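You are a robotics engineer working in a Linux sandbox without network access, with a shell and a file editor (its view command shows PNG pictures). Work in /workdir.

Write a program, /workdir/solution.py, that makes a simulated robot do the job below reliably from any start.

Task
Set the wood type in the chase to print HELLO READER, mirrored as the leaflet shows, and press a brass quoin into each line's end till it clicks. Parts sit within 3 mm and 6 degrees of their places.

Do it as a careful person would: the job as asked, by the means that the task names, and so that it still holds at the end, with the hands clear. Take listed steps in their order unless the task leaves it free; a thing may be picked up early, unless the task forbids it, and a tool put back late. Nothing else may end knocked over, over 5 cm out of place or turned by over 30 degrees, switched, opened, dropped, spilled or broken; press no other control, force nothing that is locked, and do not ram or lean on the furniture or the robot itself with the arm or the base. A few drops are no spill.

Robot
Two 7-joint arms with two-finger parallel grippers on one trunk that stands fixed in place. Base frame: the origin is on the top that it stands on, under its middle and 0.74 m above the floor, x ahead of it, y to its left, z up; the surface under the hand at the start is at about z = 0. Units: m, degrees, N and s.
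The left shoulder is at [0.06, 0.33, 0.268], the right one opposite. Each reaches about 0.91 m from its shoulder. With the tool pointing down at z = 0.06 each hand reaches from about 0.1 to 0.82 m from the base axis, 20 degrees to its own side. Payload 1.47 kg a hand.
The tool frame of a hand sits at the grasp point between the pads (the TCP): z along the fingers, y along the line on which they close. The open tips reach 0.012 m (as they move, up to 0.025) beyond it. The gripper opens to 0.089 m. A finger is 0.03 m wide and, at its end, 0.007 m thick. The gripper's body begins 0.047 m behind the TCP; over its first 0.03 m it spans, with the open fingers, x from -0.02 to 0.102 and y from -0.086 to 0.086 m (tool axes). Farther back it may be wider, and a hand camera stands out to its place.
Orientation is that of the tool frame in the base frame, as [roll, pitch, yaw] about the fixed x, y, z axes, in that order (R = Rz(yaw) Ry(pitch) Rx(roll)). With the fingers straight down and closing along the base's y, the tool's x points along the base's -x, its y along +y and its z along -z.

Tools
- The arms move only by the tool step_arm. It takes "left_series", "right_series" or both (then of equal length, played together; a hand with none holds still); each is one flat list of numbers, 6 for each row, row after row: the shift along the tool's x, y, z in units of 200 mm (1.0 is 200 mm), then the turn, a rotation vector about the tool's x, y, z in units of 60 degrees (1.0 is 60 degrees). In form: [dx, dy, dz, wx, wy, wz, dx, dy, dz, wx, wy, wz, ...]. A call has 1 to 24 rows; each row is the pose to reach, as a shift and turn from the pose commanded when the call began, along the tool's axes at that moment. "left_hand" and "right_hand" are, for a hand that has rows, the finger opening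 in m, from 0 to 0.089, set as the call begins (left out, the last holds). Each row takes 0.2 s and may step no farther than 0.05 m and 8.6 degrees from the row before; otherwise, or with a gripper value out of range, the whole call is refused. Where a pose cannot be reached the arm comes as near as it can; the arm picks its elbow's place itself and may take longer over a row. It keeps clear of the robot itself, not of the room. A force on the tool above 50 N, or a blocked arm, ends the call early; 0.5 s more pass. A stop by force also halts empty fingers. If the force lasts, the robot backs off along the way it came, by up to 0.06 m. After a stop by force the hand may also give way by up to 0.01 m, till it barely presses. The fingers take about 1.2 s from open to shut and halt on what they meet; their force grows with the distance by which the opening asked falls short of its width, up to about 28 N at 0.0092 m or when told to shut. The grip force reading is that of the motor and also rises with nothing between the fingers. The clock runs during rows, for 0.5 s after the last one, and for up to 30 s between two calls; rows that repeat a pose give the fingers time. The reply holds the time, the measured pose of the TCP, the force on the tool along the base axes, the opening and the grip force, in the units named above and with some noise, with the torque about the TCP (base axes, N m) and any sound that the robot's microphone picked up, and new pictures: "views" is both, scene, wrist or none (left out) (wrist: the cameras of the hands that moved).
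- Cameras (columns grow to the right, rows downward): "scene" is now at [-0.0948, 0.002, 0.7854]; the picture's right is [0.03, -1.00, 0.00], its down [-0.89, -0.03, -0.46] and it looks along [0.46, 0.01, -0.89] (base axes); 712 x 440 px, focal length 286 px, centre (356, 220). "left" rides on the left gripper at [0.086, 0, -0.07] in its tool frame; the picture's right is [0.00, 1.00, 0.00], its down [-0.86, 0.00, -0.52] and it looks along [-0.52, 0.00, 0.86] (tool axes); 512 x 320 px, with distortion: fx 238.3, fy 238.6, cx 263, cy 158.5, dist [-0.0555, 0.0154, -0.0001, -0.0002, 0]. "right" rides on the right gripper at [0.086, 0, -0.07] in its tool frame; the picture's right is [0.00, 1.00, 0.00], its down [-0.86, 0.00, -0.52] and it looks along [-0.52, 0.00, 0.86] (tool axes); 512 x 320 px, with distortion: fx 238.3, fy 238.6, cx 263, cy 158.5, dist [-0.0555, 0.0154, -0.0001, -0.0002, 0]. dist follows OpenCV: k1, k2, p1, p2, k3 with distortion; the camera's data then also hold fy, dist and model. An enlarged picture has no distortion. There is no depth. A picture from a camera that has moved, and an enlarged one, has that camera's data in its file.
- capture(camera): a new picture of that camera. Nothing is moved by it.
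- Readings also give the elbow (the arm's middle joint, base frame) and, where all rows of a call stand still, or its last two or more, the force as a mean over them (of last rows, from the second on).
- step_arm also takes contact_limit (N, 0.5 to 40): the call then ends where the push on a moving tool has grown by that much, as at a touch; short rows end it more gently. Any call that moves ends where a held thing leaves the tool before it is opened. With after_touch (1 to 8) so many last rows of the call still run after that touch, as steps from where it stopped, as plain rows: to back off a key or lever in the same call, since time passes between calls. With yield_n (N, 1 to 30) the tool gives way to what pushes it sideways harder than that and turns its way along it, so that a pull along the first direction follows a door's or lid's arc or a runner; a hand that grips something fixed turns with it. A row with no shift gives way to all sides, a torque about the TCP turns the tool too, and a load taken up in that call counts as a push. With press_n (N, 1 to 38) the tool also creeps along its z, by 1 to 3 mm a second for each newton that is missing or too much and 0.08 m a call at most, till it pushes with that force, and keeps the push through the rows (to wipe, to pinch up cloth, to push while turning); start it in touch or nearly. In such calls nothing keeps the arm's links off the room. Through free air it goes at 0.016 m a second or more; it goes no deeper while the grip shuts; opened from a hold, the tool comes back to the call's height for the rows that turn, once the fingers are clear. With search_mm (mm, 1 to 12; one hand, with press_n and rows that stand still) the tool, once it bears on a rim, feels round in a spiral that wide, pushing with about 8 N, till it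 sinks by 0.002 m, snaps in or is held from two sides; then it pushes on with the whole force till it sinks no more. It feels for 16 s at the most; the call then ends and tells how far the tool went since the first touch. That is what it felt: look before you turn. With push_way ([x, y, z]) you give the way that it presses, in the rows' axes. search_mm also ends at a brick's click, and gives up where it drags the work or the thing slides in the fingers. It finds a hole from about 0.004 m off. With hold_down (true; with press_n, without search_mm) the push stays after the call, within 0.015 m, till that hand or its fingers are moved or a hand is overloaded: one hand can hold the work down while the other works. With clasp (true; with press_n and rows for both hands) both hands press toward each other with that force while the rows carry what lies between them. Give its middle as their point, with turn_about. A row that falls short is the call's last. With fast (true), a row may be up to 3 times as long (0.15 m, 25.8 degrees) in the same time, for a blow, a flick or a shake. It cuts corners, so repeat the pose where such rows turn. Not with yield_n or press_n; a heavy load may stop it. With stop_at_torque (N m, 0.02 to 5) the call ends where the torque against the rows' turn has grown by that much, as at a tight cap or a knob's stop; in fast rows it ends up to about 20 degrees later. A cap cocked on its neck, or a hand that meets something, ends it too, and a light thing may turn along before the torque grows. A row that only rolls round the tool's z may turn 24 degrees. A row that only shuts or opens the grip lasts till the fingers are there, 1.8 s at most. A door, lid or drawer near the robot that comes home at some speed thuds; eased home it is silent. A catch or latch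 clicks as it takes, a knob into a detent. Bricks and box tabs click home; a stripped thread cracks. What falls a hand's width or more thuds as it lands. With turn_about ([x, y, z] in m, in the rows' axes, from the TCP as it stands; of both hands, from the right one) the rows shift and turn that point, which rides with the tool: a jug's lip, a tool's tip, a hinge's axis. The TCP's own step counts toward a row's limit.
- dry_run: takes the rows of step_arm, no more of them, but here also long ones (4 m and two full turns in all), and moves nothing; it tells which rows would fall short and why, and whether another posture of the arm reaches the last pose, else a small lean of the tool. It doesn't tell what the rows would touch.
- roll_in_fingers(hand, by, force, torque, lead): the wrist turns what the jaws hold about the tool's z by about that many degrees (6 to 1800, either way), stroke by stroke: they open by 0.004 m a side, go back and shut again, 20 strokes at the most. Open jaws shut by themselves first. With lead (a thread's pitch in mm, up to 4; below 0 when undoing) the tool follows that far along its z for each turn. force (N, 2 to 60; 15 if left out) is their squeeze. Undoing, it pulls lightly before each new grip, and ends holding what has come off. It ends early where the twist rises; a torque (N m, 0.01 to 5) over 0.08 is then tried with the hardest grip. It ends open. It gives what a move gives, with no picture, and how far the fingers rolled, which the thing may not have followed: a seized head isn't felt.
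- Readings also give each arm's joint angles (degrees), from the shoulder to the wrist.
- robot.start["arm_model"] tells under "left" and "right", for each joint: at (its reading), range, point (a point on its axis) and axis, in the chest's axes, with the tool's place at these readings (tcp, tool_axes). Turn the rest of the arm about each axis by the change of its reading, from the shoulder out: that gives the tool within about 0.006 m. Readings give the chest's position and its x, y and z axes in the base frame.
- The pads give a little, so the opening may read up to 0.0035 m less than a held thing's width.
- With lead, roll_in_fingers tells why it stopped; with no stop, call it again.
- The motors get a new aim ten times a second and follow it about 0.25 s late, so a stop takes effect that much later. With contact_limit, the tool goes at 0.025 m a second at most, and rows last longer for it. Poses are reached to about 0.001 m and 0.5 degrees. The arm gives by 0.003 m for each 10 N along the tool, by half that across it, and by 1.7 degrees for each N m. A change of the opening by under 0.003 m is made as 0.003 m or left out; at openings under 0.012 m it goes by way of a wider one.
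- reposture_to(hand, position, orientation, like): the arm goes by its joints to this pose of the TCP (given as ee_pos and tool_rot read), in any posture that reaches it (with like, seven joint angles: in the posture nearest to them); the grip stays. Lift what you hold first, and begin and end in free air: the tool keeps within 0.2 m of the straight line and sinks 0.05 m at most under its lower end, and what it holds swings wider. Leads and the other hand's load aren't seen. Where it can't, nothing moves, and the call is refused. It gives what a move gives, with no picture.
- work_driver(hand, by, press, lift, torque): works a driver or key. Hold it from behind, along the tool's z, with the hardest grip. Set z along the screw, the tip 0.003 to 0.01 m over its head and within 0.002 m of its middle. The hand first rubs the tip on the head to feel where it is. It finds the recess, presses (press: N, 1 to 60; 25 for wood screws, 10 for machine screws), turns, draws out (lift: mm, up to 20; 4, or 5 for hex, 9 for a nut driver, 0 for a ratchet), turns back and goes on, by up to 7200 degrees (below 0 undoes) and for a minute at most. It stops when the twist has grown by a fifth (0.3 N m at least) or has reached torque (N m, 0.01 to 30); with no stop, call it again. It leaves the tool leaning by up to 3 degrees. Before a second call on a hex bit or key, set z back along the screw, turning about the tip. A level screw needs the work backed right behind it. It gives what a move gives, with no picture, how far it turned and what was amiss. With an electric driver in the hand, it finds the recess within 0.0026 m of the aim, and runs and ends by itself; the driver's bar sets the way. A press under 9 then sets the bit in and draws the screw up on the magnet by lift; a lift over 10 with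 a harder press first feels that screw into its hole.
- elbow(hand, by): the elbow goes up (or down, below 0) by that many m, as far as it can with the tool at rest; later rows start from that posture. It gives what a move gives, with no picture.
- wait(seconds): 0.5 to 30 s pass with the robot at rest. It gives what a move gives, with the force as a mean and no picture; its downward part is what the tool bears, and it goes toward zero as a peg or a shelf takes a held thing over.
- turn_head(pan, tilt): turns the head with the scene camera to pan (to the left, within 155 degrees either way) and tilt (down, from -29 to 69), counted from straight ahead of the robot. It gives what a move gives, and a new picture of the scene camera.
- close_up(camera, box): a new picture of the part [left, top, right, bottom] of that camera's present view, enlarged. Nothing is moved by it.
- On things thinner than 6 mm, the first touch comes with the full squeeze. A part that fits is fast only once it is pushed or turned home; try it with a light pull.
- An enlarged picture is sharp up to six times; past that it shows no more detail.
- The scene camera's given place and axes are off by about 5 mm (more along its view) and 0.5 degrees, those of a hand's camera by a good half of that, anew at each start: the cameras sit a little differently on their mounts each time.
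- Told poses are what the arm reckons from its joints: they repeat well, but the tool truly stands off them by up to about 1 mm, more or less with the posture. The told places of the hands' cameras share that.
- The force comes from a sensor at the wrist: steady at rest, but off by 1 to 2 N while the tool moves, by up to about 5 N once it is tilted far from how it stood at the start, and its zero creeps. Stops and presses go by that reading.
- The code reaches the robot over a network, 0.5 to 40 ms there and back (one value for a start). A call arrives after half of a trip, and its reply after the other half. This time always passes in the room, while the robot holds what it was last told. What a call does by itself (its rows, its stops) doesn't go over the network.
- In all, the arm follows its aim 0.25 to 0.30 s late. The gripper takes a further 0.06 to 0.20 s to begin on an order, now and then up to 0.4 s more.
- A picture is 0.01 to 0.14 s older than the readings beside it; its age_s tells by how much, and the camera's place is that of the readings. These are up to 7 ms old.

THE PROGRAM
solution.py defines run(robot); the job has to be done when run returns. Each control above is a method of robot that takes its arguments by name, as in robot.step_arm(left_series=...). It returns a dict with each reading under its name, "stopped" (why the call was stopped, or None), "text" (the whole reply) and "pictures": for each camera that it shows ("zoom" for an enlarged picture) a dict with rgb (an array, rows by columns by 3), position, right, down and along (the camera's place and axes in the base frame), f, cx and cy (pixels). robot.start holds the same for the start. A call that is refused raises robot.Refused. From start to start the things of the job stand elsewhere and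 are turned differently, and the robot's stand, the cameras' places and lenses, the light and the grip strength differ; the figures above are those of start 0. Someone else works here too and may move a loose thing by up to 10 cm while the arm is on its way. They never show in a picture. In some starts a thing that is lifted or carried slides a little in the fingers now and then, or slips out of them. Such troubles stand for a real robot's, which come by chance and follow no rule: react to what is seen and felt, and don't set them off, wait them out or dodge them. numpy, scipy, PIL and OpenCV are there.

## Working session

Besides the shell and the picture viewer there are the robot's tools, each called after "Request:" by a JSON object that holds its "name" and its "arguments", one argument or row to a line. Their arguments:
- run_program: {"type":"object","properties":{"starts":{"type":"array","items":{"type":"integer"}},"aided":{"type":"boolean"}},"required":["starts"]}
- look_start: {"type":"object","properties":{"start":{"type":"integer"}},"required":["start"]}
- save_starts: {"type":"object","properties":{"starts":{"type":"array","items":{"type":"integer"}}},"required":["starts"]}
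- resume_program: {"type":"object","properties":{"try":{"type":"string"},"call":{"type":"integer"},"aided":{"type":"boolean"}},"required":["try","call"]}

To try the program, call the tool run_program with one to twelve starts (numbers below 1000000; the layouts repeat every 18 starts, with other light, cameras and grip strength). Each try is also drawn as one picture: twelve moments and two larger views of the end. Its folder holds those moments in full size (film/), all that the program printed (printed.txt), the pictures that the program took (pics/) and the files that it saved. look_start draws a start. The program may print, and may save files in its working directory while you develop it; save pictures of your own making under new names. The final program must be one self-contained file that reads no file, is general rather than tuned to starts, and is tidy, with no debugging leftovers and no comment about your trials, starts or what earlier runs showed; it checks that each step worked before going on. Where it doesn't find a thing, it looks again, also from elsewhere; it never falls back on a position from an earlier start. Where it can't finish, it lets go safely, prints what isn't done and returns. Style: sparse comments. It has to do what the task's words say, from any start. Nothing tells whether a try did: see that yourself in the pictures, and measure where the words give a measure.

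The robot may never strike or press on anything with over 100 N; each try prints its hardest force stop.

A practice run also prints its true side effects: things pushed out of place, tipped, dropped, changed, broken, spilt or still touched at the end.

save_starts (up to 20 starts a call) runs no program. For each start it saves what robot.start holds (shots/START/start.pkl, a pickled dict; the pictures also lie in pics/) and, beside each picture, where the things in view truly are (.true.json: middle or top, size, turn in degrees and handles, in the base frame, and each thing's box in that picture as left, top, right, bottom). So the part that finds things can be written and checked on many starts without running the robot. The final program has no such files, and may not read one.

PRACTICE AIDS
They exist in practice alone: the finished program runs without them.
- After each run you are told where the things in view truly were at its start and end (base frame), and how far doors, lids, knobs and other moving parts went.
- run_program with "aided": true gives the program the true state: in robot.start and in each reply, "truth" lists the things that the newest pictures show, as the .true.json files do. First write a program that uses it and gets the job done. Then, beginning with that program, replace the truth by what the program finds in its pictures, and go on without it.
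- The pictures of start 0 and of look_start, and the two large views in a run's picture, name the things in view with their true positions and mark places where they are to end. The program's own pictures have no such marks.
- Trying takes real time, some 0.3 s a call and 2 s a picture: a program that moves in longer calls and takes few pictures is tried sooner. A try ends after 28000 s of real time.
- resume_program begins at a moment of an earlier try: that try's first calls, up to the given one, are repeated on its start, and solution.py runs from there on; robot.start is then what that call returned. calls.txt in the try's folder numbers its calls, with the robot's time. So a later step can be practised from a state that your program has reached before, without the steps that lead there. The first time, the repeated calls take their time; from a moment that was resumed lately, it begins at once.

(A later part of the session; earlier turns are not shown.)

```bash
cd /workdir; cat src/c_arm.py
```

```text
# ---------------------------------------------------------------- arms

class Kinematics:
    """One arm's joints; follow() foretells the postures that it takes along a path."""

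    def __init__(self, start, hand):
        model = start["arm_model"][hand]
        chest = pose(np.array(start["chest axes"]).T, start["chest position"])
        self.zero = np.radians(model["at"])
        low, high = np.array(model["range"]).T
        self.limits = np.radians([np.maximum(low + 4, [-180, -62, -70, -180, -100, -180, -180]),
                                  np.minimum(high - 4, [180, 90, 70, 180, 100, 180, 180])])
        self.points = apply(chest, model["point"])
        self.axes = unit(np.array(model["axis"]) @ chest[:3, :3].T)
        self.points[4] += self.axes[4] * ((self.points[3] - self.points[4]) @ self.axes[4])  # the forearm's bend
        tool = Rotation.from_matrix(np.array(model["tool_axes"]).T).as_matrix()
        self.tool = chest @ pose(tool, model["tcp"])
        self.shoulder = self.points[0]
        self.column = rod([*self.shoulder[:2], -0.1], self.shoulder, 0.068)

    def may_reach(self, T):
        return 0.12 < np.linalg.norm(apply(T, UP * -0.25) - self.shoulder) < 0.77

    def may_spin(self, q, A, B, spin):
        """Rules out turns that lie far beyond the last joint's range."""
        swing = wrap(heading(apply(B, UP * -0.25) - self.shoulder) - heading(apply(A, UP * -0.25) - self.shoulder))
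        return abs(np.degrees(q[6]) - (spin - swing) * np.sign(self.axes[6] @ self.tool[:3, 2])) < 225

    def forward(self, q):
        rot, at = np.eye(3), np.zeros(3)
        points, axes = np.empty((7, 3)), np.empty((7, 3))
        for i in range(7):
            points[i], axes[i] = rot @ self.points[i] + at, rot @ self.axes[i]
            rot = rot @ turn(self.axes[i] * (q[i] - self.zero[i]))
            at = points[i] - rot @ self.points[i]
        return pose(rot, at) @ self.tool, points, axes

    def boxes(self, q):
        """The arm in this posture, as obstacles to the other."""
        T, points, _ = self.forward(q)
        links = [*points[[1, 2, 3, 5, 6]], apply(T, UP * -0.03)]
        return [rod(a, b, 0.06) for a, b in zip(links, links[1:])] + [box(T, (0, -0.01, -0.11), (0.1, 0.01, -0.07), 0.015)]

    def follow(self, q, path):
        """Returns the last posture and the joints' places at each pose, or None if out of reach."""
        places = []
        slack = np.radians([1, 8, 25, 1, 25, 1, 1])
        low, high = np.minimum(self.limits[0], q - slack), np.maximum(self.limits[1], q + slack)
        T, points, axes = self.forward(q)
        for goal in path:
            before = q
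            for _ in range(6):
                error = np.r_[goal[:3, 3] - T[:3, 3], cv2.Rodrigues(goal[:3, :3] @ T[:3, :3].T)[0].ravel()]
                if np.abs(error[:3]).max() < 0.001 and np.abs(error[3:]).max() < 0.005:
                    break
                J = np.vstack([np.cross(axes, T[:3, 3] - points).T, axes.T])
                q = q + J.T @ np.linalg.solve(J @ J.T + 1e-5 * np.eye(6), error)
                T, points, axes = self.forward(q)
            else:
                return None
            if (q < low).any() or (q > high).any() or np.abs(q - before).max() > np.radians(30):
                return None
            places.append(points)
        return q, np.array(places)

    def posture(self, T):
        """The plain posture, elbow up, in which the arm reaches this pose, or None."""
        swing, sense = heading(apply(T, UP * -0.25) - self.shoulder), np.sign(self.axes[0, 2])
        q = np.radians([sense * swing, 10, 0, 130, 0, 50, sense * wrap(swing - yaw_of(T))])
        reached = self.follow(q, glide(self.forward(q)[0], T))
        return reached and reached[0]


class Body:
    """The robot's controls, in terms of base-frame poses."""

    def __init__(self, robot):
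        self.robot = robot
        self.state = robot.start
        self.arms = {hand: Kinematics(robot.start, hand) for hand in HANDS}
        self.clicked = False

    def tool(self, hand):
        rot = Rotation.from_euler("xyz", self.state[hand + "_tool_rot"], degrees=True).as_matrix()
        return pose(rot, self.state[hand + "_ee_pos"])

    def joints(self, hand):
        return np.radians(self.state[hand + "_joint angles"])

    def opening(self, hand):
        return self.state[hand + "_opening"]

    def force(self, hand):
        return np.array(self.state[hand + "_contact_force"])

    def rows(self, hand, path):
        back, rows, last = inv(self.tool(hand)), [], np.zeros(3)
        for T in path:
            step = back @ T
            short = np.degrees(rotvec(step[:3, :3]))
            last = min(short, short - 360 * unit(short), key=lambda way: np.linalg.norm(way - last))
            rows.append([*map(float, step[:3, 3] / 0.2), *map(float, last / 60)])
        return rows

    def step(self, hand, rows, opening=None, **options):
        options[hand + "_series"] = [value for row in rows for value in row]
        if opening is not None:
            options[hand + "_hand"] = float(opening)
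        try:
            self.state = self.robot.step_arm(**options)
        except self.robot.Refused as refusal:
            raise Trouble(str(refusal)) from None
        self.clicked |= any(sound in str(self.state.get("heard")) for sound in ("click", "snap"))
        if self.state["stopped"] and "contact_limit" not in options: log("  STOP", self.state["stopped"], self.force(hand))  #D
        if "heard" in self.state: log("  heard", self.state["heard"])  #D
        return self.state["stopped"]

    def follow(self, hand, path, opening=None, **options):
        """Plays the path; returns why it was stopped, or None."""
        path = list(path)
        while path:
            here = self.tool(hand)
            distance, angle = gap(here, path[0])
            if distance > 0.048 or angle > 8:
                path[:1] = glide(here, path[0])
            count = len(list(itertools.takewhile(lambda T: gap(here, T)[1] < 165, path[:24])))
            stopped = self.step(hand, self.rows(hand, path[:count]), opening, **options)
            if stopped:
                return stopped
            distance, angle = gap(self.tool(hand), path[count - 1])
            if "press_n" not in options and (distance > 0.006 or angle > 4):
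                return "fell short"
            path, opening = path[count:], None
        return None

    def go(self, hand, *goals, step=0.04, **options):
        stops = [self.tool(hand), *goals]
        return self.follow(hand, sum((glide(A, B, step) for A, B in zip(stops, goals)), []), **options)

    def leap(self, hand, stops):
        """Lets the robot find its own way to each pose and posture, if it can; gives whether it got to the last."""
        for T, posture in stops:
            angles = Rotation.from_matrix(T[:3, :3]).as_euler("xyz", degrees=True)
            with contextlib.suppress(self.robot.Refused):
                self.state = self.robot.reposture_to(hand=hand, position=T[:3, 3].tolist(), orientation=angles.tolist(),
                                                     like=np.degrees(posture).tolist())
                if self.state["stopped"]:
                    raise Trouble("stopped on the way: " + self.state["stopped"])
            log("  leap", T, np.degrees(self.joints(hand)).round(), gap(self.tool(hand), T)[0] < 0.01)  #D
        return gap(self.tool(hand), stops[-1][0])[0] < 0.01

    def fingers(self, hand):
        """Convex point sets that enclose the fingers."""
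        y = self.opening(hand) / 2 / MM
        pieces = (((-15, y, -14), (15, y + 7, 24.5)), ((-8, y, -25), (8, y + 14, 17)), ((-9, y, -60), (9, y + 30, -20)))
        return [apply(self.tool(hand), corners(*piece) * [1, side, 1] * MM) for piece in pieces for side in (-1, 1)]

    def grip(self, hand, opening):
        if abs(self.opening(hand) - opening) > 2 * MM:
            self.step(hand, [[0.0] * 6], opening)

    def holds(self, hand, width):
        return self.state[hand + "_gripper_force"] > 8 and -3.8 * MM < self.opening(hand) - width < 1.5 * MM

    def reaches(self, hand, path):
        """Asks the robot itself whether it can pass these poses."""
        keep = [self.tool(hand)]
        for T, following in zip(path, path[1:] + [None]):
            if following is not None:
                done, ahead = T[:3, 3] - keep[-1][:3, 3], following[:3, 3] - T[:3, 3]
                bends = np.linalg.norm(unit(done) - unit(ahead)) > 0.2 and np.linalg.norm(done) > 0.002
                if not bends and gap(keep[-1], T)[1] < 45:
                    continue
            keep.append(T)
        try:
            reply = self.robot.dry_run(**{hand + "_series": sum(self.rows(hand, keep[1:25]), [])})
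        except self.robot.Refused:
            return True
        if "fall short" in reply["text"]: log("DRY", reply["text"])  #D
        return "fall short" not in reply["text"]

    def raise_elbow(self, hand):
        shoulder, elbow, wrist = self.arms[hand].forward(self.joints(hand))[1][[1, 3, 5]]
        if abs(unit(np.cross(wrist - shoulder, UP)) @ (elbow - shoulder)) > 0.03:
            with contextlib.suppress(self.robot.Refused):
                self.state = self.robot.elbow(hand=hand, by=0.4)


class Eyes:
    """The cameras, with what has been learnt of their mounts and colour casts."""

    def __init__(self, body):
        self.body = body
        self.lenses = dict(body.state["pictures"])
        self.mounts = {camera: np.eye(4) for camera in CAMERAS}
        self.tints = dict.fromkeys(CAMERAS)
        self.in_tool = {hand: inv(body.tool(hand)) @ camera_pose(self.lenses[hand]) for hand in HANDS}

    def size(self, camera):
        return np.array(self.lenses[camera]["rgb"].shape[1::-1])

    def place(self, camera):
        return self.body.tool(camera) @ self.in_tool[camera] if camera in HANDS else camera_pose(self.lenses[camera])

    def pixels(self, camera, points):
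        """Where the points lie in the camera's own, distorted picture, and how far off they are."""
        lens, local = self.lenses[camera], apply(inv(self.place(camera)), points)
        flat = local[:, :2] / np.maximum(local[:, 2:], 0.01)
        square = np.minimum((flat ** 2).sum(1, keepdims=True), 2)
        k1, k2 = lens.get("dist", (0, 0))[:2]
        return flat * (1 + k1 * square + k2 * square ** 2) * lens["f"] + [lens["cx"], lens["cy"]], local[:, 2]

    def zoom(self, camera, middle, factor):
        span = self.size(camera) / np.clip(factor, 1, 6)
        corner = np.clip(middle - span / 2, 0, self.size(camera) - span)
        reply = self.body.robot.close_up(camera=camera, box=[int(round(v)) for v in (*corner, *(corner + span))])
        view = View(reply["pictures"]["zoom"], self.mounts[camera], self.tints[camera])
        keep(view=reply["pictures"]["zoom"], camera=camera, mount=self.mounts[camera], tint=self.tints[camera], tool=self.body.tool(camera) if camera in HANDS else None, truth=reply.get("truth"))  #D
        return view

    def wide(self, camera):
        self.tints[camera] = None
        view = self.zoom(camera, self.size(camera) / 2, 1)
        self.tints[camera] = view.tint
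        return view

    def look(self, camera, points):
        pixels, _ = self.pixels(camera, points)
        return self.zoom(camera, (pixels.min(0) + pixels.max(0)) / 2, np.min(self.size(camera) / np.ptp(pixels, axis=0)))

    def tiles(self, camera, points):
        """Overlapping enlargements that show these points at about a millimetre to the pixel."""
        pixels, depths = self.pixels(camera, points)
        size = self.size(camera)
        seen = ((pixels > 0) & (pixels < size)).all(1)
        if not seen.any():
            return
        pixels, grain = pixels[seen], np.percentile(depths[seen], 70) / self.lenses[camera]["f"]
        factor = np.clip(grain / (1.15 * MM), 1, 6)
        inner = size / factor - 0.05 / grain
        counts = np.ceil((np.ptp(pixels, axis=0) + 1) / inner)
        cell = (np.ptp(pixels, axis=0) + 1) / counts
        for index in np.unique((pixels - pixels.min(0)) // cell, axis=0):
            yield self.zoom(camera, pixels.min(0) + (index + 0.5) * cell, np.min(size / (cell + 0.05 / grain)))

    def viewpoint(self, hand, point, yaw, lean, distance):
        """The tool's pose that brings the point to the middle of its camera's picture."""
        rot = pointing_down(yaw, lean)
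        return pose(rot, point - rot @ apply(self.in_tool[hand], UP * distance))

    def turn_head(self, pan, tilt):
        self.body.state = self.body.robot.turn_head(pan=pan, tilt=tilt)
        self.lenses["scene"] = self.body.state["pictures"]["scene"]
```

```bash
cd /workdir; cat src/d_plan.py
```

```text
# ---------------------------------------------------------------- keeping clear

TIP = 24.5 * MM
OPEN = 0.089
BEHIND = 0.0
HOVER = pose(at=[0, 0, -0.05])
PARKED = {hand: pose(pointing_down(0, 12), [0.27, y, 0.6]) for hand, y in zip(HANDS, (0.24, -0.24))}
PAD = np.stack(np.meshgrid(np.arange(-14, 15, 2), [0], np.arange(-12.5, 24, 2)), -1).reshape(-1, 3) * MM


def other(hand):
    return HANDS[1 - HANDS.index(hand)]


def balls(points, radius):
    return np.insert(np.array(points, float), 3, radius, axis=1)


@functools.cache
def hand_balls(opening):
    """Balls that fill a hand, in its tool frame; those behind the fingers include a margin."""
    y = opening / 2 / MM
    finger = np.vstack([balls([(x, y + 3.5, z) for x in (-12, -6, 0, 6, 12) for z in (21.5, 15, 7, -1, -11)], 4.5),
                        balls([(0, y + 7.5, z) for z in (11, 2, -8, -18)], 9),
                        balls([(0, y + 14, -30), (0, y / 2 + 36, -42), (0, y / 2 + 51, -52)], 16)])
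    return np.vstack([finger, finger * [1, -1, 1, 1],
                      balls(box_points((-14, -43, -105), (24, 43, -55), 25), 18),
                      balls([(-43, 0, -92), (-43, 0, -108), (70, 0, -100), (48, 0, -118)], 24),
                      balls([(92, 0, -80)], 31),
                      balls([(0, 0, z) for z in range(-135, -300, -30)], 51)]) * MM


def laden(part, hold, width):
    load = apply(inv(hold), box_points(-part.shape.half + 4 * MM, part.shape.half - 4 * MM, 12 * MM))
    return np.vstack([hand_balls(width), balls(load, 5 * MM)])


def box(T, low, high, radius=0.0):
    """An obstacle: its pose, half its size and the radius by which it is rounded out."""
    return T @ pose(at=np.add(low, high) / 2), np.subtract(high, low) / 2, radius


def rod(a, b, radius):
    way = np.subtract(b, a)
    return box(pose(Rotation.align_vectors([way], [UP])[0].as_matrix(), a), (0, 0, 0), UP * np.linalg.norm(way), radius)


def part_box(part):
    return part.T, part.shape.half + [0, 0, 0.5 * MM], 0.0


TABLE = box(np.eye(4), (-2, -2, -1), (2, 2, -2.5 * MM))
MAST = [box(np.eye(4), (-0.1, -0.025, 0.085), (0.075, 0.025, 0.1), 3 * MM), rod((0, 0, -0.1), (0, 0, 0.01), 0.06),
        rod((0, 0, 0), (0, 0, 0.1), 0.04), rod((0, 0, 0.1), (-0.095, 0, 0.785), 0.025)]
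ELBOW_BULK = 0.135
HAND_ROOM = np.array([[0, 0, 0.055, 0.055], [0, 0, 0.14, 0.115]])


def clearance(boxes, centres, radii):
    """For each set of balls (the first axis of centres), its least gap to the obstacles, up to 12 mm."""
    gaps = np.ones(centres.shape[:2])
    bottoms, span = centres[..., 2] - radii, np.array([centres.min((0, 1)), centres.max((0, 1))])
    for T, half, radius in boxes:
        extent = np.abs(T[:3, :3]) @ half + radius + 12 * MM
        if (np.abs(T[:3, 3] - span.mean(0)) > extent + np.ptp(span, axis=0) / 2 + np.max(radii)).any():
            continue
        near = bottoms < T[2, 3] + extent[2]
        beyond = np.abs(apply(inv(T), centres[near])) - half
        distance = np.linalg.norm(np.maximum(beyond, 0), axis=1) + np.minimum(beyond.max(1, initial=-9), 0) - radius
        gaps[near] = np.minimum(gaps[near], distance)
    return np.minimum((gaps - radii).min(1), 12 * MM)


def room_for(boxes, poses, hand):
    poses = np.array(poses)
    return clearance(boxes, hand[:, :3] @ poses[:, :3, :3].transpose(0, 2, 1) + poses[:, None, :3, 3], hand[:, 3])


def room_for_arm(boxes, joints):
    shares = np.linspace(0, 1, 5)[:, None]
    links = [joints[:, a, None] * (1 - shares) + joints[:, b, None] * shares for a, b in ((2, 3), (3, 5), (5, 6))]
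    walls = [(T, half, radius) for T, half, radius in boxes if half.min() > 0.4]
    return np.minimum(clearance(boxes, np.concatenate(links, axis=1), 0.06), clearance(walls, joints[:, 3:5], ELBOW_BULK))


def raised(T, hand, height):
    return shifted(T, UP * max(0, height - (apply(T, hand[:, :3])[:, 2] - hand[:, 3]).min()))


def backed_off(T):
    return shifted(T @ pose(at=UP * -0.03), UP * 0.025)


def detour(A, B, spin, hubs):
    """From A to B by way of hubs (x, y, share): there the tool is upright and has made that share of its turn."""
    stops = [pose(pointing_down(yaw_of(A) + spin * share), [x, y, min(A[2, 3], B[2, 3])]) for x, y, share in hubs]
    turns = spin * np.diff([0, *(share for _, _, share in hubs), 1])
    return sum((glide(P, Q, spin=angle) for P, Q, angle in zip([A, *stops], [*stops, B], turns)), [])


def ways(arm, A, B):
    """Lists of hubs: none at first, then one ahead of the shoulder, then one ahead of the trunk."""
    yield ()
    if min(A[0, 3], B[0, 3]) > BEHIND:
        for x, y in (0.4, arm.shoulder[1] * 0.9), (0.33, 0):
            for shares in ((0.5,), (0, 1), (0,), (1,)):
                yield tuple((x, y, share) for share in shares)


def strayed(T, end):
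    """How far a pose lies from a path's end; a straight lift counts little."""
    return np.linalg.norm((T - end)[:3, 3] * [1, 1, 0.1]) + gap(T, end)[1] / 600


def routes(arm, q, A, B, hand, boxes, then=()):
    """Clear paths from A to B, low ones first, after which the arm can pass the poses in then; each with its last posture."""
    ends = room_for(boxes, [A, B], hand)
    if ends[1] < 0 or not arm.may_reach(B):
        return
    short, tried = wrap(yaw_of(B) - yaw_of(A)), set()
    spins = [spin for spin in (short, short - np.copysign(360, short)) if arm.may_spin(q, A, B, spin)]
    for heights, hubs, spin in itertools.product(((0.045, 0.12), (0.21,), (0.31,)), ways(arm, A, B), spins):
        for height in heights:
            tops = raised(A, hand, height), raised(B, hand, height)
            way = hubs, spin, tops[0][2, 3], tops[1][2, 3]
            if way in tried:
                continue
            tried.add(way)
            path = distinct([A] + glide(A, tops[0]) + detour(*tops, spin, hubs) + glide(tops[1], B))[1:] or [B]
            leeway = [[strayed(T, end) * 0.1 - 0.5 * MM for T in path] for end in (A, B)]
            if (room_for(boxes, path, hand) < np.minimum(np.minimum(*(ends[:, None] + leeway)), 10 * MM)).any():
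                continue
            reached = arm.follow(q, path + list(then))
            if reached is None:
                break
            links = room_for_arm([item for item in boxes if item is not arm.column], reached[1])
            if links.min() >= min(links[0], 0):
                yield path, reached[0]
                break


def leaps(arm, q, A, B, hand, boxes, then=()):
    """Like routes, for an end far back: high poses, with their postures, that lead between shoulder and mast."""
    if min(A[0, 3], B[0, 3]) > BEHIND:
        return
    side = -np.sign(arm.shoulder[1])
    for height, spin in itertools.product((0.12, 0.17, 0.21), (120, 30)):
        lane = [pose(pointing_down(side * (swing - spin)), arm.shoulder * [1, 1, 0] + about("z", side * swing)[:, 0] * radius)
                for swing, radius in ((25, 0.3), (85, 0.21), (135, 0.24))]
        stops = ([A] if A[0, 3] <= BEHIND else lane) + ([B] if B[0, 3] <= BEHIND else lane[::-1])
        start, *stops = (raised(T, hand, height) for T in stops)
        postures = [arm.posture(T) for T in stops]
        if any(posture is None for posture in postures) or room_for(boxes, [start, *stops], hand).min() < 0.01:
            continue
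        if next(routes(arm, q, A, start, hand, boxes), None):
            for _, last in itertools.islice(routes(arm, postures[-1], stops[-1], B, hand, boxes, then), 1):
                yield (start, list(zip(stops, postures))), last


def distinct(path):
    return path[:1] + [B for A, B in zip(path, path[1:]) if not np.allclose(A, B, atol=1e-4)]


# ---------------------------------------------------------------- ways to hold a part

class Move:
    """How a hand takes a part; hold is the tool's pose in the part's frame.

    The part goes into the chase, turned by facing, or else onto the table with its axes rolled.
    """

    def __init__(self, hand, part, hold, opening, facing=None, rolled=None):
        self.hand, self.part, self.hold, self.opening = hand, part, hold, opening
        self.facing, self.rolled = facing, rolled
        self.width = round(2 * np.abs(hold[:3, 1]) @ part.shape.half, 4)

    def over(self, T):
        return T @ self.facing @ self.hold

    @property
    def pick(self):
        return self.part.T @ self.hold

    @property
    def load(self):
        return laden(self.part, self.hold, self.width)

    def lifted(self, boxes):
        """Where the hand takes the part first: straight up, or back along the fingers under an overhang."""
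        ways = [shifted(self.pick, UP * 0.035), shifted(self.pick @ HOVER, UP * 0.005)]
        return ways[int(np.argmax(room_for(boxes, ways, self.load) + [3 * MM, 0]))]


def setting_holds(part):
    """Upright holds across the part's length, the pads a little behind the side that will meet its neighbour."""
    x, _, z = part.shape.half
    for cost, back in enumerate((3, 1, 7)):
        for yaw in (0, 180):
            yield cost, pose(pointing_down(yaw), [x - (back + 15) * MM, 0, (13 if part.kind == QUOIN else 12) * MM - z + TIP])


def staging_holds(part, boxes):
    """Holds at any lean, by cost, each with its opening and the axes, rolled toward upright, in which the part is set down."""
    found = []
    for axis, side in itertools.product(np.flatnonzero(np.abs(part.T[2, :3]) < 0.6), (-1, 1)):
        line, width = side * part.T[:3, axis], 2 * part.shape.half[axis]
        yaw, across, level_line = heading(line) + 90, np.arange(3) != axis, unit(line * [1, 1, 0])
        bank = Rotation.align_vectors([line], [level_line])[0].as_matrix()
        level = levelled(bank.T @ part.T[:3, :3])
        for roll, lean in itertools.product((0, 82, -82), (0, 10, -10, 20, -20, 28, -28, 36, 45, 54, 62)):
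            rolled = turn(level_line * np.radians(roll)) @ level
            if roll and rolled[2, 2] < level[2, 2] + 0.5:
                continue
            rot = bank @ pointing_down(yaw, lean)
            low = part.corners[:, 2].min() + 15 * MM * abs(rot[2, 0])
            picks = [pose(rot, part.at + bank @ (UP * (low + rise * MM - part.at[2]) + about("z", yaw)[:, 0] * aside * MM)
                          - rot[:, 2] * TIP) for rise in (1.5, 6, 11, 16, 21) for aside in range(-16, 17, 4)]
            holds = inv(part.T) @ np.array(picks)
            overlap = np.array([4 * (np.abs(apply(hold, PAD)) < part.shape.half)[:, across].all(1).sum() for hold in holds])
            puts = part.shape.resting(rolled, [0, 0]) @ holds
            leans = abs(lean) + np.degrees(np.arccos(np.clip(-puts[0, 2, 2], -1, 1)))
            for cost, spare in enumerate((12 * MM, 6 * MM)):
                hand = hand_balls(round(width + spare, 3))
                fits = (overlap > 90) & (room_for(boxes, picks, hand) > 0.5 * MM) & (room_for([TABLE], puts, hand) > 2.5 * MM)
                if fits.any():
                    best = np.argmax(np.minimum(overlap, 260) * fits)
                    cost += leans / 60 - min(overlap[best], 260) / 150 + 4 * (rolled[2, 2] < 0.9) * (not roll)
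                    found.append((cost, holds[best], round(width + spare, 3), rolled))
                    break
    return sorted(found, key=lambda item: item[0])
```

```bash
cd /workdir; sed -n 1,380p src/e_task.py
```

```text
# ---------------------------------------------------------------- knowing the table

class Place:
    """Where a part belongs, in the chase's frame; part is the one that has been set there."""

    def __init__(self, kind, row, along):
        self.kind, self.row, self.part = kind, row, None
        quoin = kind == QUOIN
        self.T = SHAPES[kind].resting(np.eye(3), [along, SLOTS[row, :, 1].mean()], BED + quoin * 0.5 * MM)
        self.entry = shifted(self.T, [0 if quoin else -3 * MM, 0, 0])

    def __str__(self):
        return f"the {self.kind} of {LINES[self.row]}"


def places():
    """The leaflet's order: each line from right to left, then its quoin."""
    for row, (line, ((left, _), (right, _))) in enumerate(zip(LINES, SLOTS)):
        for letter in line:
            yield Place(letter, row, right - WIDTH[letter] / 2)
            right -= WIDTH[letter]
        yield Place(QUOIN, row, (left + right) / 2)


class Bench:
    """What is known of the table, and the ways to look at it and to move over it."""

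    def __init__(self, robot):
        self.body = Body(robot)
        CLOCK[1] = self.body  #D
        self.eyes = Eyes(self.body)
        self.places = list(places())
        self.parts, self.patches = [], []
        self.given_up = Counter()
        self.scenery = [TABLE, *MAST]
        self.resting = {hand: self.body.joints(hand) for hand in HANDS}
        self.active = None
        self.chase = self.leaflet = self.area = self.spots = None

    def set_parts(self):
        return [place.part for place in self.places if place.part]

    def missing(self):
        needed = Counter(place.kind for place in self.places if not place.part)
        return needed - Counter(part.kind for part in self.parts) - self.given_up

    def on_chase(self, point):
        xy = apply(inv(self.chase), point)[:2]
        return (xy > CHASE[0] - 9 * MM).all() and (xy < CHASE[1] + 9 * MM).all()

    def likely_height(self, point):
        """That of the middle of a part which has come down there."""
        return 0.035 if self.on_chase(point) else 0.015

    def obstacles(self, hand, without=None):
        arms = self.body.arms
        return [*self.scenery, *(arm.column for arm in arms.values()), *arms[other(hand)].boxes(self.resting[other(hand)]),
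                *(part_box(part) for part in self.parts + self.set_parts() if part is not without)]

    def routes(self, hand, goal, shape, then=(), without=None, start=None, kinds=(routes, leaps)):
        q, T = start or (self.body.joints(hand), self.body.tool(hand))
        for kind in kinds:
            yield from kind(self.body.arms[hand], q, T, goal, shape, self.obstacles(hand, without), then)

    def glide_to(self, hand, goal, shape, then=(), without=None, opening=None):
        for path, _ in itertools.islice(self.routes(hand, goal, shape, then, without, kinds=[routes]), 3):
            if self.body.reaches(hand, path + list(then)):
                told = self.body.arms[hand].follow(self.body.joints(hand), path)[0]  #D
                stopped = self.body.follow(hand, path + [goal], opening)
                log("  travel", hand[0], len(path), np.degrees(self.body.joints(hand)).round(), np.degrees(told - self.body.joints(hand)).round(), stopped or "")  #D
                if stopped:
                    raise Trouble("stopped on the way: " + stopped)
                return True
        return False

    def travel(self, hand, goal, shape, then=(), without=None, opening=None):
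        """Goes to the goal by a clear way; gives whether there was one."""
        if self.glide_to(hand, goal, shape, then, without, opening):
            return True
        for (start, stops), _ in self.routes(hand, goal, shape, then, without, kinds=[leaps]):
            if self.glide_to(hand, start, shape, (), without, opening) and self.body.leap(hand, stops):
                return self.glide_to(hand, goal, shape, then, without)
        return False

    def unfold(self, hand, shape):
        """Takes a hand that finds no way on to some high, upright pose."""
        tool = self.body.tool(hand)
        keep(noway=(hand, self.body.joints(hand), tool, shape, self.obstacles(hand)), start={k: v for k, v in self.body.robot.start.items() if k != "pictures"}); log("NOWAY to park", hand)  #D
        for height, share, spin in itertools.product((0.3, 0.15), (0.5, 0), (0, 90, -90)):
            at = tool[:2, 3] + share * (PARKED[hand] - tool)[:2, 3]
            if self.travel(hand, pose(pointing_down(yaw_of(tool) + spin), [*at, max(height, tool[2, 3])]), shape):
                break
        self.body.raise_elbow(hand)

    def park(self, hand):
        shape = hand_balls(round(self.body.opening(hand), 3))
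        for _ in range(3):
            if self.travel(hand, PARKED[hand], shape):
                self.body.raise_elbow(hand)
                break
            self.unfold(hand, shape)
        self.resting[hand] = self.body.joints(hand)

    def use(self, hand):
        """Parks the hands but this one."""
        for idle in HANDS:
            if idle != hand and gap(self.body.tool(idle), PARKED[idle])[0] > 0.02:
                self.park(idle)
        self.active = hand

    def hands_for(self, point):
        return sorted(HANDS, key=lambda hand: self.effort(hand, point))

    def effort(self, hand, point):
        return (hand != self.active) + 10 * max(apart(point, self.body.arms[hand].shoulder) - 0.55, 0)

    def clear_view(self):
        for hand in HANDS:
            tool = self.body.tool(hand)
            self.body.go(hand, shifted(tool, UP * max(0.42 - tool[2, 3], 0)), step=0.03)
            self.resting[hand] = self.body.joints(hand)
        for _ in HANDS:
            self.use(None)

    def find_chase(self):
        """Gives the wide views in which it was found."""
        for pan in (None, 0, -35, 35):
            if pan is not None:
                self.eyes.turn_head(pan, 60)
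            views = {camera: self.eyes.wide(camera) for camera in CAMERAS}
            for camera, view in views.items():
                fits = [fit_outline(view, CHASE_OUTLINE, T, ON_TABLE, (8, 5, 3)) for T in chase_guesses(view)]
                T = max(fits, key=lambda fit: fit[1])[0]
                closer = self.eyes.look(camera, apply(T, rectangle(CHASE * 1.3, RIM)))
                T, share = max((fit_outline(closer, CHASE_OUTLINE, T @ half, ON_TABLE, (6, 4, 2.5))
                                for half in (np.eye(4), HALF_TURN)), key=lambda fit: fit[1])
                log("chase", camera, [round(f[1], 2) for f in fits], T, share)  #D
                if share > 0.5:
                    self.chase = T
                    return views
        raise Hindered("the chase is not in sight")

    def find_scenery(self, views):
        for camera, view in views.items():
            view.camera = view.told @ self.eyes.mounts[camera]
        self.leaflet, share = find_leaflet(views.values(), self.chase)
        log("leaflet", inv(self.chase) @ self.leaflet, share)  #D
        behind = apply(inv(self.chase) @ self.leaflet, [0, LEAFLET_DEPTH, 0])[1]
        self.scenery = [TABLE, *MAST,
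                        box(self.chase, (*CHASE[0], -1), (*CHASE[1], RIM - 2.5 * MM)),
                        box(self.chase, (-0.116, -0.012, -1), (0.116, 0.012, 0.012)),
                        box(self.leaflet @ PAGE, (*SHEET[0], -0.12), (*SHEET[2], 0), 8 * MM),
                        box(self.chase, (-2, behind, -1), (2, 2, 2))]
        grid = np.stack(np.meshgrid(np.arange(-0.48, 0.49, 0.03), np.arange(-0.33, 0.3, 0.03), [0.02]), -1).reshape(-1, 3)
        self.area = apply(self.chase, grid)
        self.area = self.area[clearance(self.scenery[-2:], self.area[:, None], 0.0) > 0]
        for camera, view in views.items():
            for T, size in find_clutter(view, [apply(self.leaflet, LEAFLET)]):
                if apply(inv(self.chase), T[:3, 3])[1] < behind:
                    log("clutter", camera, T, size * 1000)  #D
                    self.scenery.append(box(T, size * [-1, -1, -1], size, 5 * MM))

    def calibration_poses(self, hand):
        side = np.sign(self.body.arms[hand].shoulder[1])
        return [self.eyes.viewpoint(hand, apply(self.chase, UP * RIM), heading(self.chase[:3, 1]) + side * angle, *rest)
                for angle, *rest in ((90, 0, 0.19), (0, 25, 0.3), (-90, 0, 0.19), (-170, 15, 0.22), (45, 0, 0.22), (-45, 0, 0.22))]

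    def calibrate(self, hand):
        """Finds how the hand's camera truly sits, and where the chase truly lies, from views of several sides."""
        self.use(hand)
        sightings, fits = [], []
        for goal in self.calibration_poses(hand):
            if not self.travel(hand, goal, hand_balls(OPEN), opening=OPEN):
                continue
            view = self.eyes.look(hand, apply(self.chase, rectangle(CHASE * 1.1, RIM)))
            T, share = fit_chase(view, self.chase, view.cover(self.body.fingers(hand), 2 * MM))
            log("calibration view", hand, goal, T, share)  #D
            if share > 0.62:
                sightings.append((view, T))
                fits = [solve_mount(some, self.chase, MOUNT, ON_TABLE)
                        for some in itertools.combinations(sightings, min(len(sightings), 3))]
            if len(sightings) >= 3 and min(fit[2] for fit in fits) < 0.45:
                break
        if fits:
            self.eyes.mounts[hand], self.chase, _ = min(fits, key=lambda fit: fit[2])
            log("mount", hand, self.chase, self.eyes.mounts[hand][:3, 3] * 1000, rotvec(self.eyes.mounts[hand][:3, :3]) * 1000, _)  #D

    def hidden(self, camera, view, parts=()):
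        """What the leaflet, the fingers, the chase's brass plates, the type that is set and these parts cover."""
        hidden = view.cover([apply(self.leaflet, LEAFLET), *(self.body.fingers(camera) if camera in HANDS else [])])
        plates = [apply(self.chase, rectangle(span, BED)) for span in PLATES]
        margin = 1.5 * MM + 2.5 * view.grain(view.cast(view.size / 2, 0.01))
        return hidden | view.cover(plates + [part.corners for part in [*self.set_parts(), *parts]], margin)

    def read(self, camera, view, middle, half):
        """The upright letters and the quoins that the view shows on the table, within so far of the middle."""
        found = read_letters(view, pose(at=[*middle[:2], 11.5 * MM]) @ FACE, half, self.hidden(camera, view))
        found += read_quoins(view, self.hidden(camera, view) | view.cover([part.corners for part in found], MM))
        return [part for part in found if not self.on_chase(part.at) and apart(part.at, self.area).min() < 0.03]

    def unknown_patches(self, camera, view):
        """Patches of wood or brass that are no known part: the hull of each and about where it lies."""
        for _, hull in find_patches(view, self.hidden(camera, view, self.parts), 0.12):
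            yield hull, view.cast(centre_of(hull), self.likely_height(view.cast(centre_of(hull), 0.035)))

    def notice(self, found):
        """Takes sightings into the list of parts, unless a finer or better one tells the same."""
        for part in found:
            known = [old for old in self.parts if apart(old.at, part.at) < 18 * MM]
            if not any(old.grain < 0.6 * part.grain and old.kind == part.kind and apart(old.at, part.at) < 8 * MM
                       or part.grain > 0.6 * MM and old.grain < np.inf and old.score > part.score for old in known):
                self.parts = [old for old in self.parts if old not in known] + [part]

    def scan(self, camera, points):
        for view in self.eyes.tiles(camera, points):
            shown = points[view.inside(view.project(points), -20)]
            if len(shown):
                middle = (shown.min(0) + shown.max(0)) / 2
                found = self.read(camera, view, middle, np.ptp(shown, axis=0).max() / 2 + 0.02)
                self.notice(found)
                self.patches += [at for _, at in self.unknown_patches(camera, view)]
                log("scan", camera, " ".join("%s%.2f(%.0f,%.0f)" % (p.kind[0], p.score, *p.at[:2] * 1000) for p in found), "patches", " ".join("(%.0f,%.0f)" % (*at[:2] * 1000,) for _, at in self.unknown_patches(camera, view)))  #D

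    def survey(self):
        self.use(None)
        for camera in CAMERAS:
            self.scan(camera, self.area)

    def aim(self, hand, point, yaws, leans, distance):
        """Points the hand's camera at the point in the first of these ways that is open; gives whether one was."""
        for yaw, lean in itertools.product(yaws, leans):
            goal = self.eyes.viewpoint(hand, np.r_[point[:2], self.likely_height(point)], yaw, lean, distance)
            if next(self.routes(hand, goal, hand_balls(OPEN)), None):
                self.use(hand)
                if self.travel(hand, goal, hand_balls(OPEN), opening=OPEN):
                    return True
        return False

    def look_round(self, point):
        """Scans the table round the point from a hand brought near it."""
        for (distance, leans), hand in itertools.product(((0.34, (15, 0)), (0.45, (0, -15))), self.hands_for(point)):
            now = yaw_of(self.body.tool(hand))
            if self.aim(hand, point, (now, heading(point), now + 90, now - 90, now + 180), leans, distance):
                return self.scan(hand, self.area[apart(self.area, point) < 0.2])

    def examine(self, point):
        """Looks at a spot from all sides for a missing part that has toppled, or has come down on the chase."""
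        silhouettes, sides_seen, blanks = [], [], 0
        for hand in self.hands_for(point):
            for yaw in yaw_of(self.body.tool(hand)) + np.array([0, 90, 180, 270, 315, 225, 135, 45]):
                if len(silhouettes) == 4 or blanks > 1 + len(silhouettes) or not self.missing():
                    break
                if any(abs(wrap(yaw - side)) < 40 for side in sides_seen) or not self.aim(hand, point, [yaw], (-15, 0), 0.21):
                    continue
                sides_seen.append(yaw)
                view = self.eyes.look(hand, np.r_[point[:2], 0] + corners((-0.05, -0.05, 0), (0.05, 0.05, 0.055)))
                self.notice([part for part in self.read(hand, view, point, 0.08) if part.kind != QUOIN])
                hull, at = min(self.unknown_patches(hand, view), key=lambda patch: apart(patch[1], point), default=(None, None))
                log("examine", hand, yaw, point[:2] * 1000, None if at is None else at * 1000)  #D
                keep(examine=dict(parts=[(p.kind, p.T) for p in self.parts], set=[(p.kind, p.T) for p in self.set_parts()], chase=self.chase, leaflet=self.leaflet, point=point, missing=self.missing()))  #D
                if hull is None or apart(at, point) > 0.06:
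                    blanks += 1
                    continue
                silhouettes.append(Silhouette(view, hull, self.hidden(hand, view, self.parts)))
                point = meeting_point(silhouettes) if len(silhouettes) > 2 else at
        if len(silhouettes) < 2 or not self.missing():
            return
        part = max((fit_tumbled(kind, silhouettes) for kind in self.missing()), key=lambda fit: fit.score)
        log("TUMBLED", part.kind, part.T, part.T[2, :3] * 10, part.score)  #D
        if part.flat:
            part.T = pose(levelled(part.T[:3, :3]), part.at)
        if part.flat and part.corners[:, 2].min() < 4 * MM:
            part.T = part.shape.resting(part.T[:3, :3], part.at)
        if part.score > 0.25:
            self.parts.append(part)

    def looks(self, point):
        """Takes one look after another: round the point, with all cameras, at the chase, into each nook."""
        if point is not None:
            yield self.look_round(point)
        yield self.survey()
        if point is not None:
            self.patches += [point, *(part.at for part in self.set_parts()[1::2])]
            yield
        unseen = self.area
        while len(unseen) > 0.15 * len(self.area):
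            nook = unseen[np.argmin(apart(unseen, self.chase[:3, 3] / 2))]
            yield self.look_round(nook)
            unseen = unseen[apart(unseen, nook) > 0.17]

    def search(self, point=None):
        """Looks for the parts that are missing; those that do not turn up are given up for now."""
        if not self.missing():
            return
        log("missing", self.missing(), point)  #D
        self.patches, examined = [], []
        for _ in self.looks(point):
            for patch in sorted(self.patches, key=lambda at: apart(at, self.chase[:3, 3] if point is None else point)):
                known = [*examined, *(part.at for part in self.parts)]
                if self.missing() and all(apart(patch, at) > 0.018 for at in known) and self.is_open(patch):
                    examined.append(patch)
                    self.examine(patch)
            if not self.missing():
                return
        self.given_up += self.missing()

    def is_open(self, point):
        """Whether the point is on the free part of the table, not at a box, a tray or the robot's foot."""
        furniture = [*MAST, *self.scenery[len(MAST) + 3:]]
        return apart(point, self.area).min() < 0.03 and clearance(furniture, point[None, None], 0.0)[0] > 5 * MM

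    def settle_in(self):
        self.clear_view()
        views = self.find_chase()
        self.find_scenery(views)
        for hand in HANDS:
            self.calibrate(hand)
        self.use(None)
        view = self.eyes.look("scene", apply(self.chase, rectangle(CHASE * 1.3, RIM)))
        T, share = fit_chase(view, self.chase, None)
        if share > 0.5:
            self.eyes.mounts["scene"] = solve_mount([(view, T)], self.chase, 2 * MOUNT, np.zeros(6))[0]
        log("scene mount", T, share, self.eyes.mounts["scene"][:3, 3] * 1000, rotvec(self.eyes.mounts["scene"][:3, :3]) * 1000)  #D
        self.find_scenery(views)
        self.search()
        marks = [part.at for part in self.parts] + [arm.shoulder for arm in self.body.arms.values()]
        hull = cv2.convexHull(np.vstack([marks, apply(self.leaflet, LEAFLET[:2])])[:, :2].astype(np.float32))
        self.spots = np.array([at for at in self.area[:, :2] if cv2.pointPolygonTest(hull, at, True) > 0.01])
        log("parts", " ".join("%s%.2f(%.0f,%.0f)" % (p.kind[0], p.score, *p.at[:2] * 1000) for p in self.parts), len(self.spots))  #D


# ---------------------------------------------------------------- the job

class Job(Bench):
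    def __init__(self, robot):
        super().__init__(robot)
        self.held = self.last_seen = None
        self.failures = []

    # ---- choosing a move

    def reach(self, move):
        """The posture and pose in which the hand has lifted the part, if it can get there."""
        hand, pick = move.hand, move.pick
        failures = sum(who == hand and np.all(np.less(gap(T, pick), (0.012, 8))) for who, T in self.failures)
        if failures > (move.opening - move.width < 9 * MM):
            return None
        boxes, shape = self.obstacles(hand, move.part), hand_balls(move.opening)
        descent = glide(pick @ HOVER, pick, 0.015)
        if room_for(boxes, descent, shape).min() < 0:
            return None
        lifted = move.lifted(boxes)
        route = next(self.routes(hand, pick @ HOVER, shape, [*descent, lifted], move.part), None)
        return route and (route[1], lifted)

    def plan_setting(self, place, parts):
        options = []
        for part, hand in itertools.product(parts, HANDS):
            tool = self.body.tool(hand)
            for half, (cost, hold), spare in itertools.product((np.eye(4), HALF_TURN)[:1 + part.symmetric],
                                                               setting_holds(part), (12, 6)):
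                move = Move(hand, part, half @ hold, round(LENGTH + spare * MM, 3), facing=half)
                distance, angle = gap(tool, move.pick @ HOVER)
                cost = 0.8 * cost + (spare < 12) + self.effort(hand, part.at) + min(distance, 0.3) + angle / 400
                options.append((cost, len(options), move))
        hopeless = set()
        for _, _, move in sorted(options):
            way = (move.hand, move.part, round(yaw_of(move.pick)) % 360, move.facing[0, 0] > 0)
            boxes = self.obstacles(move.hand, move.part)
            if way in hopeless or room_for(boxes, [move.pick], hand_balls(move.opening))[0] < 0:
                continue
            start, put = self.reach(move), move.over(self.chase @ place.entry)
            if start and next(self.routes(move.hand, shifted(put, UP * 0.03), move.load, [put], move.part, start), None):
                return move
            hopeless.add(way)
        return None

    def plan_staging(self, parts):
        for part in parts:
```

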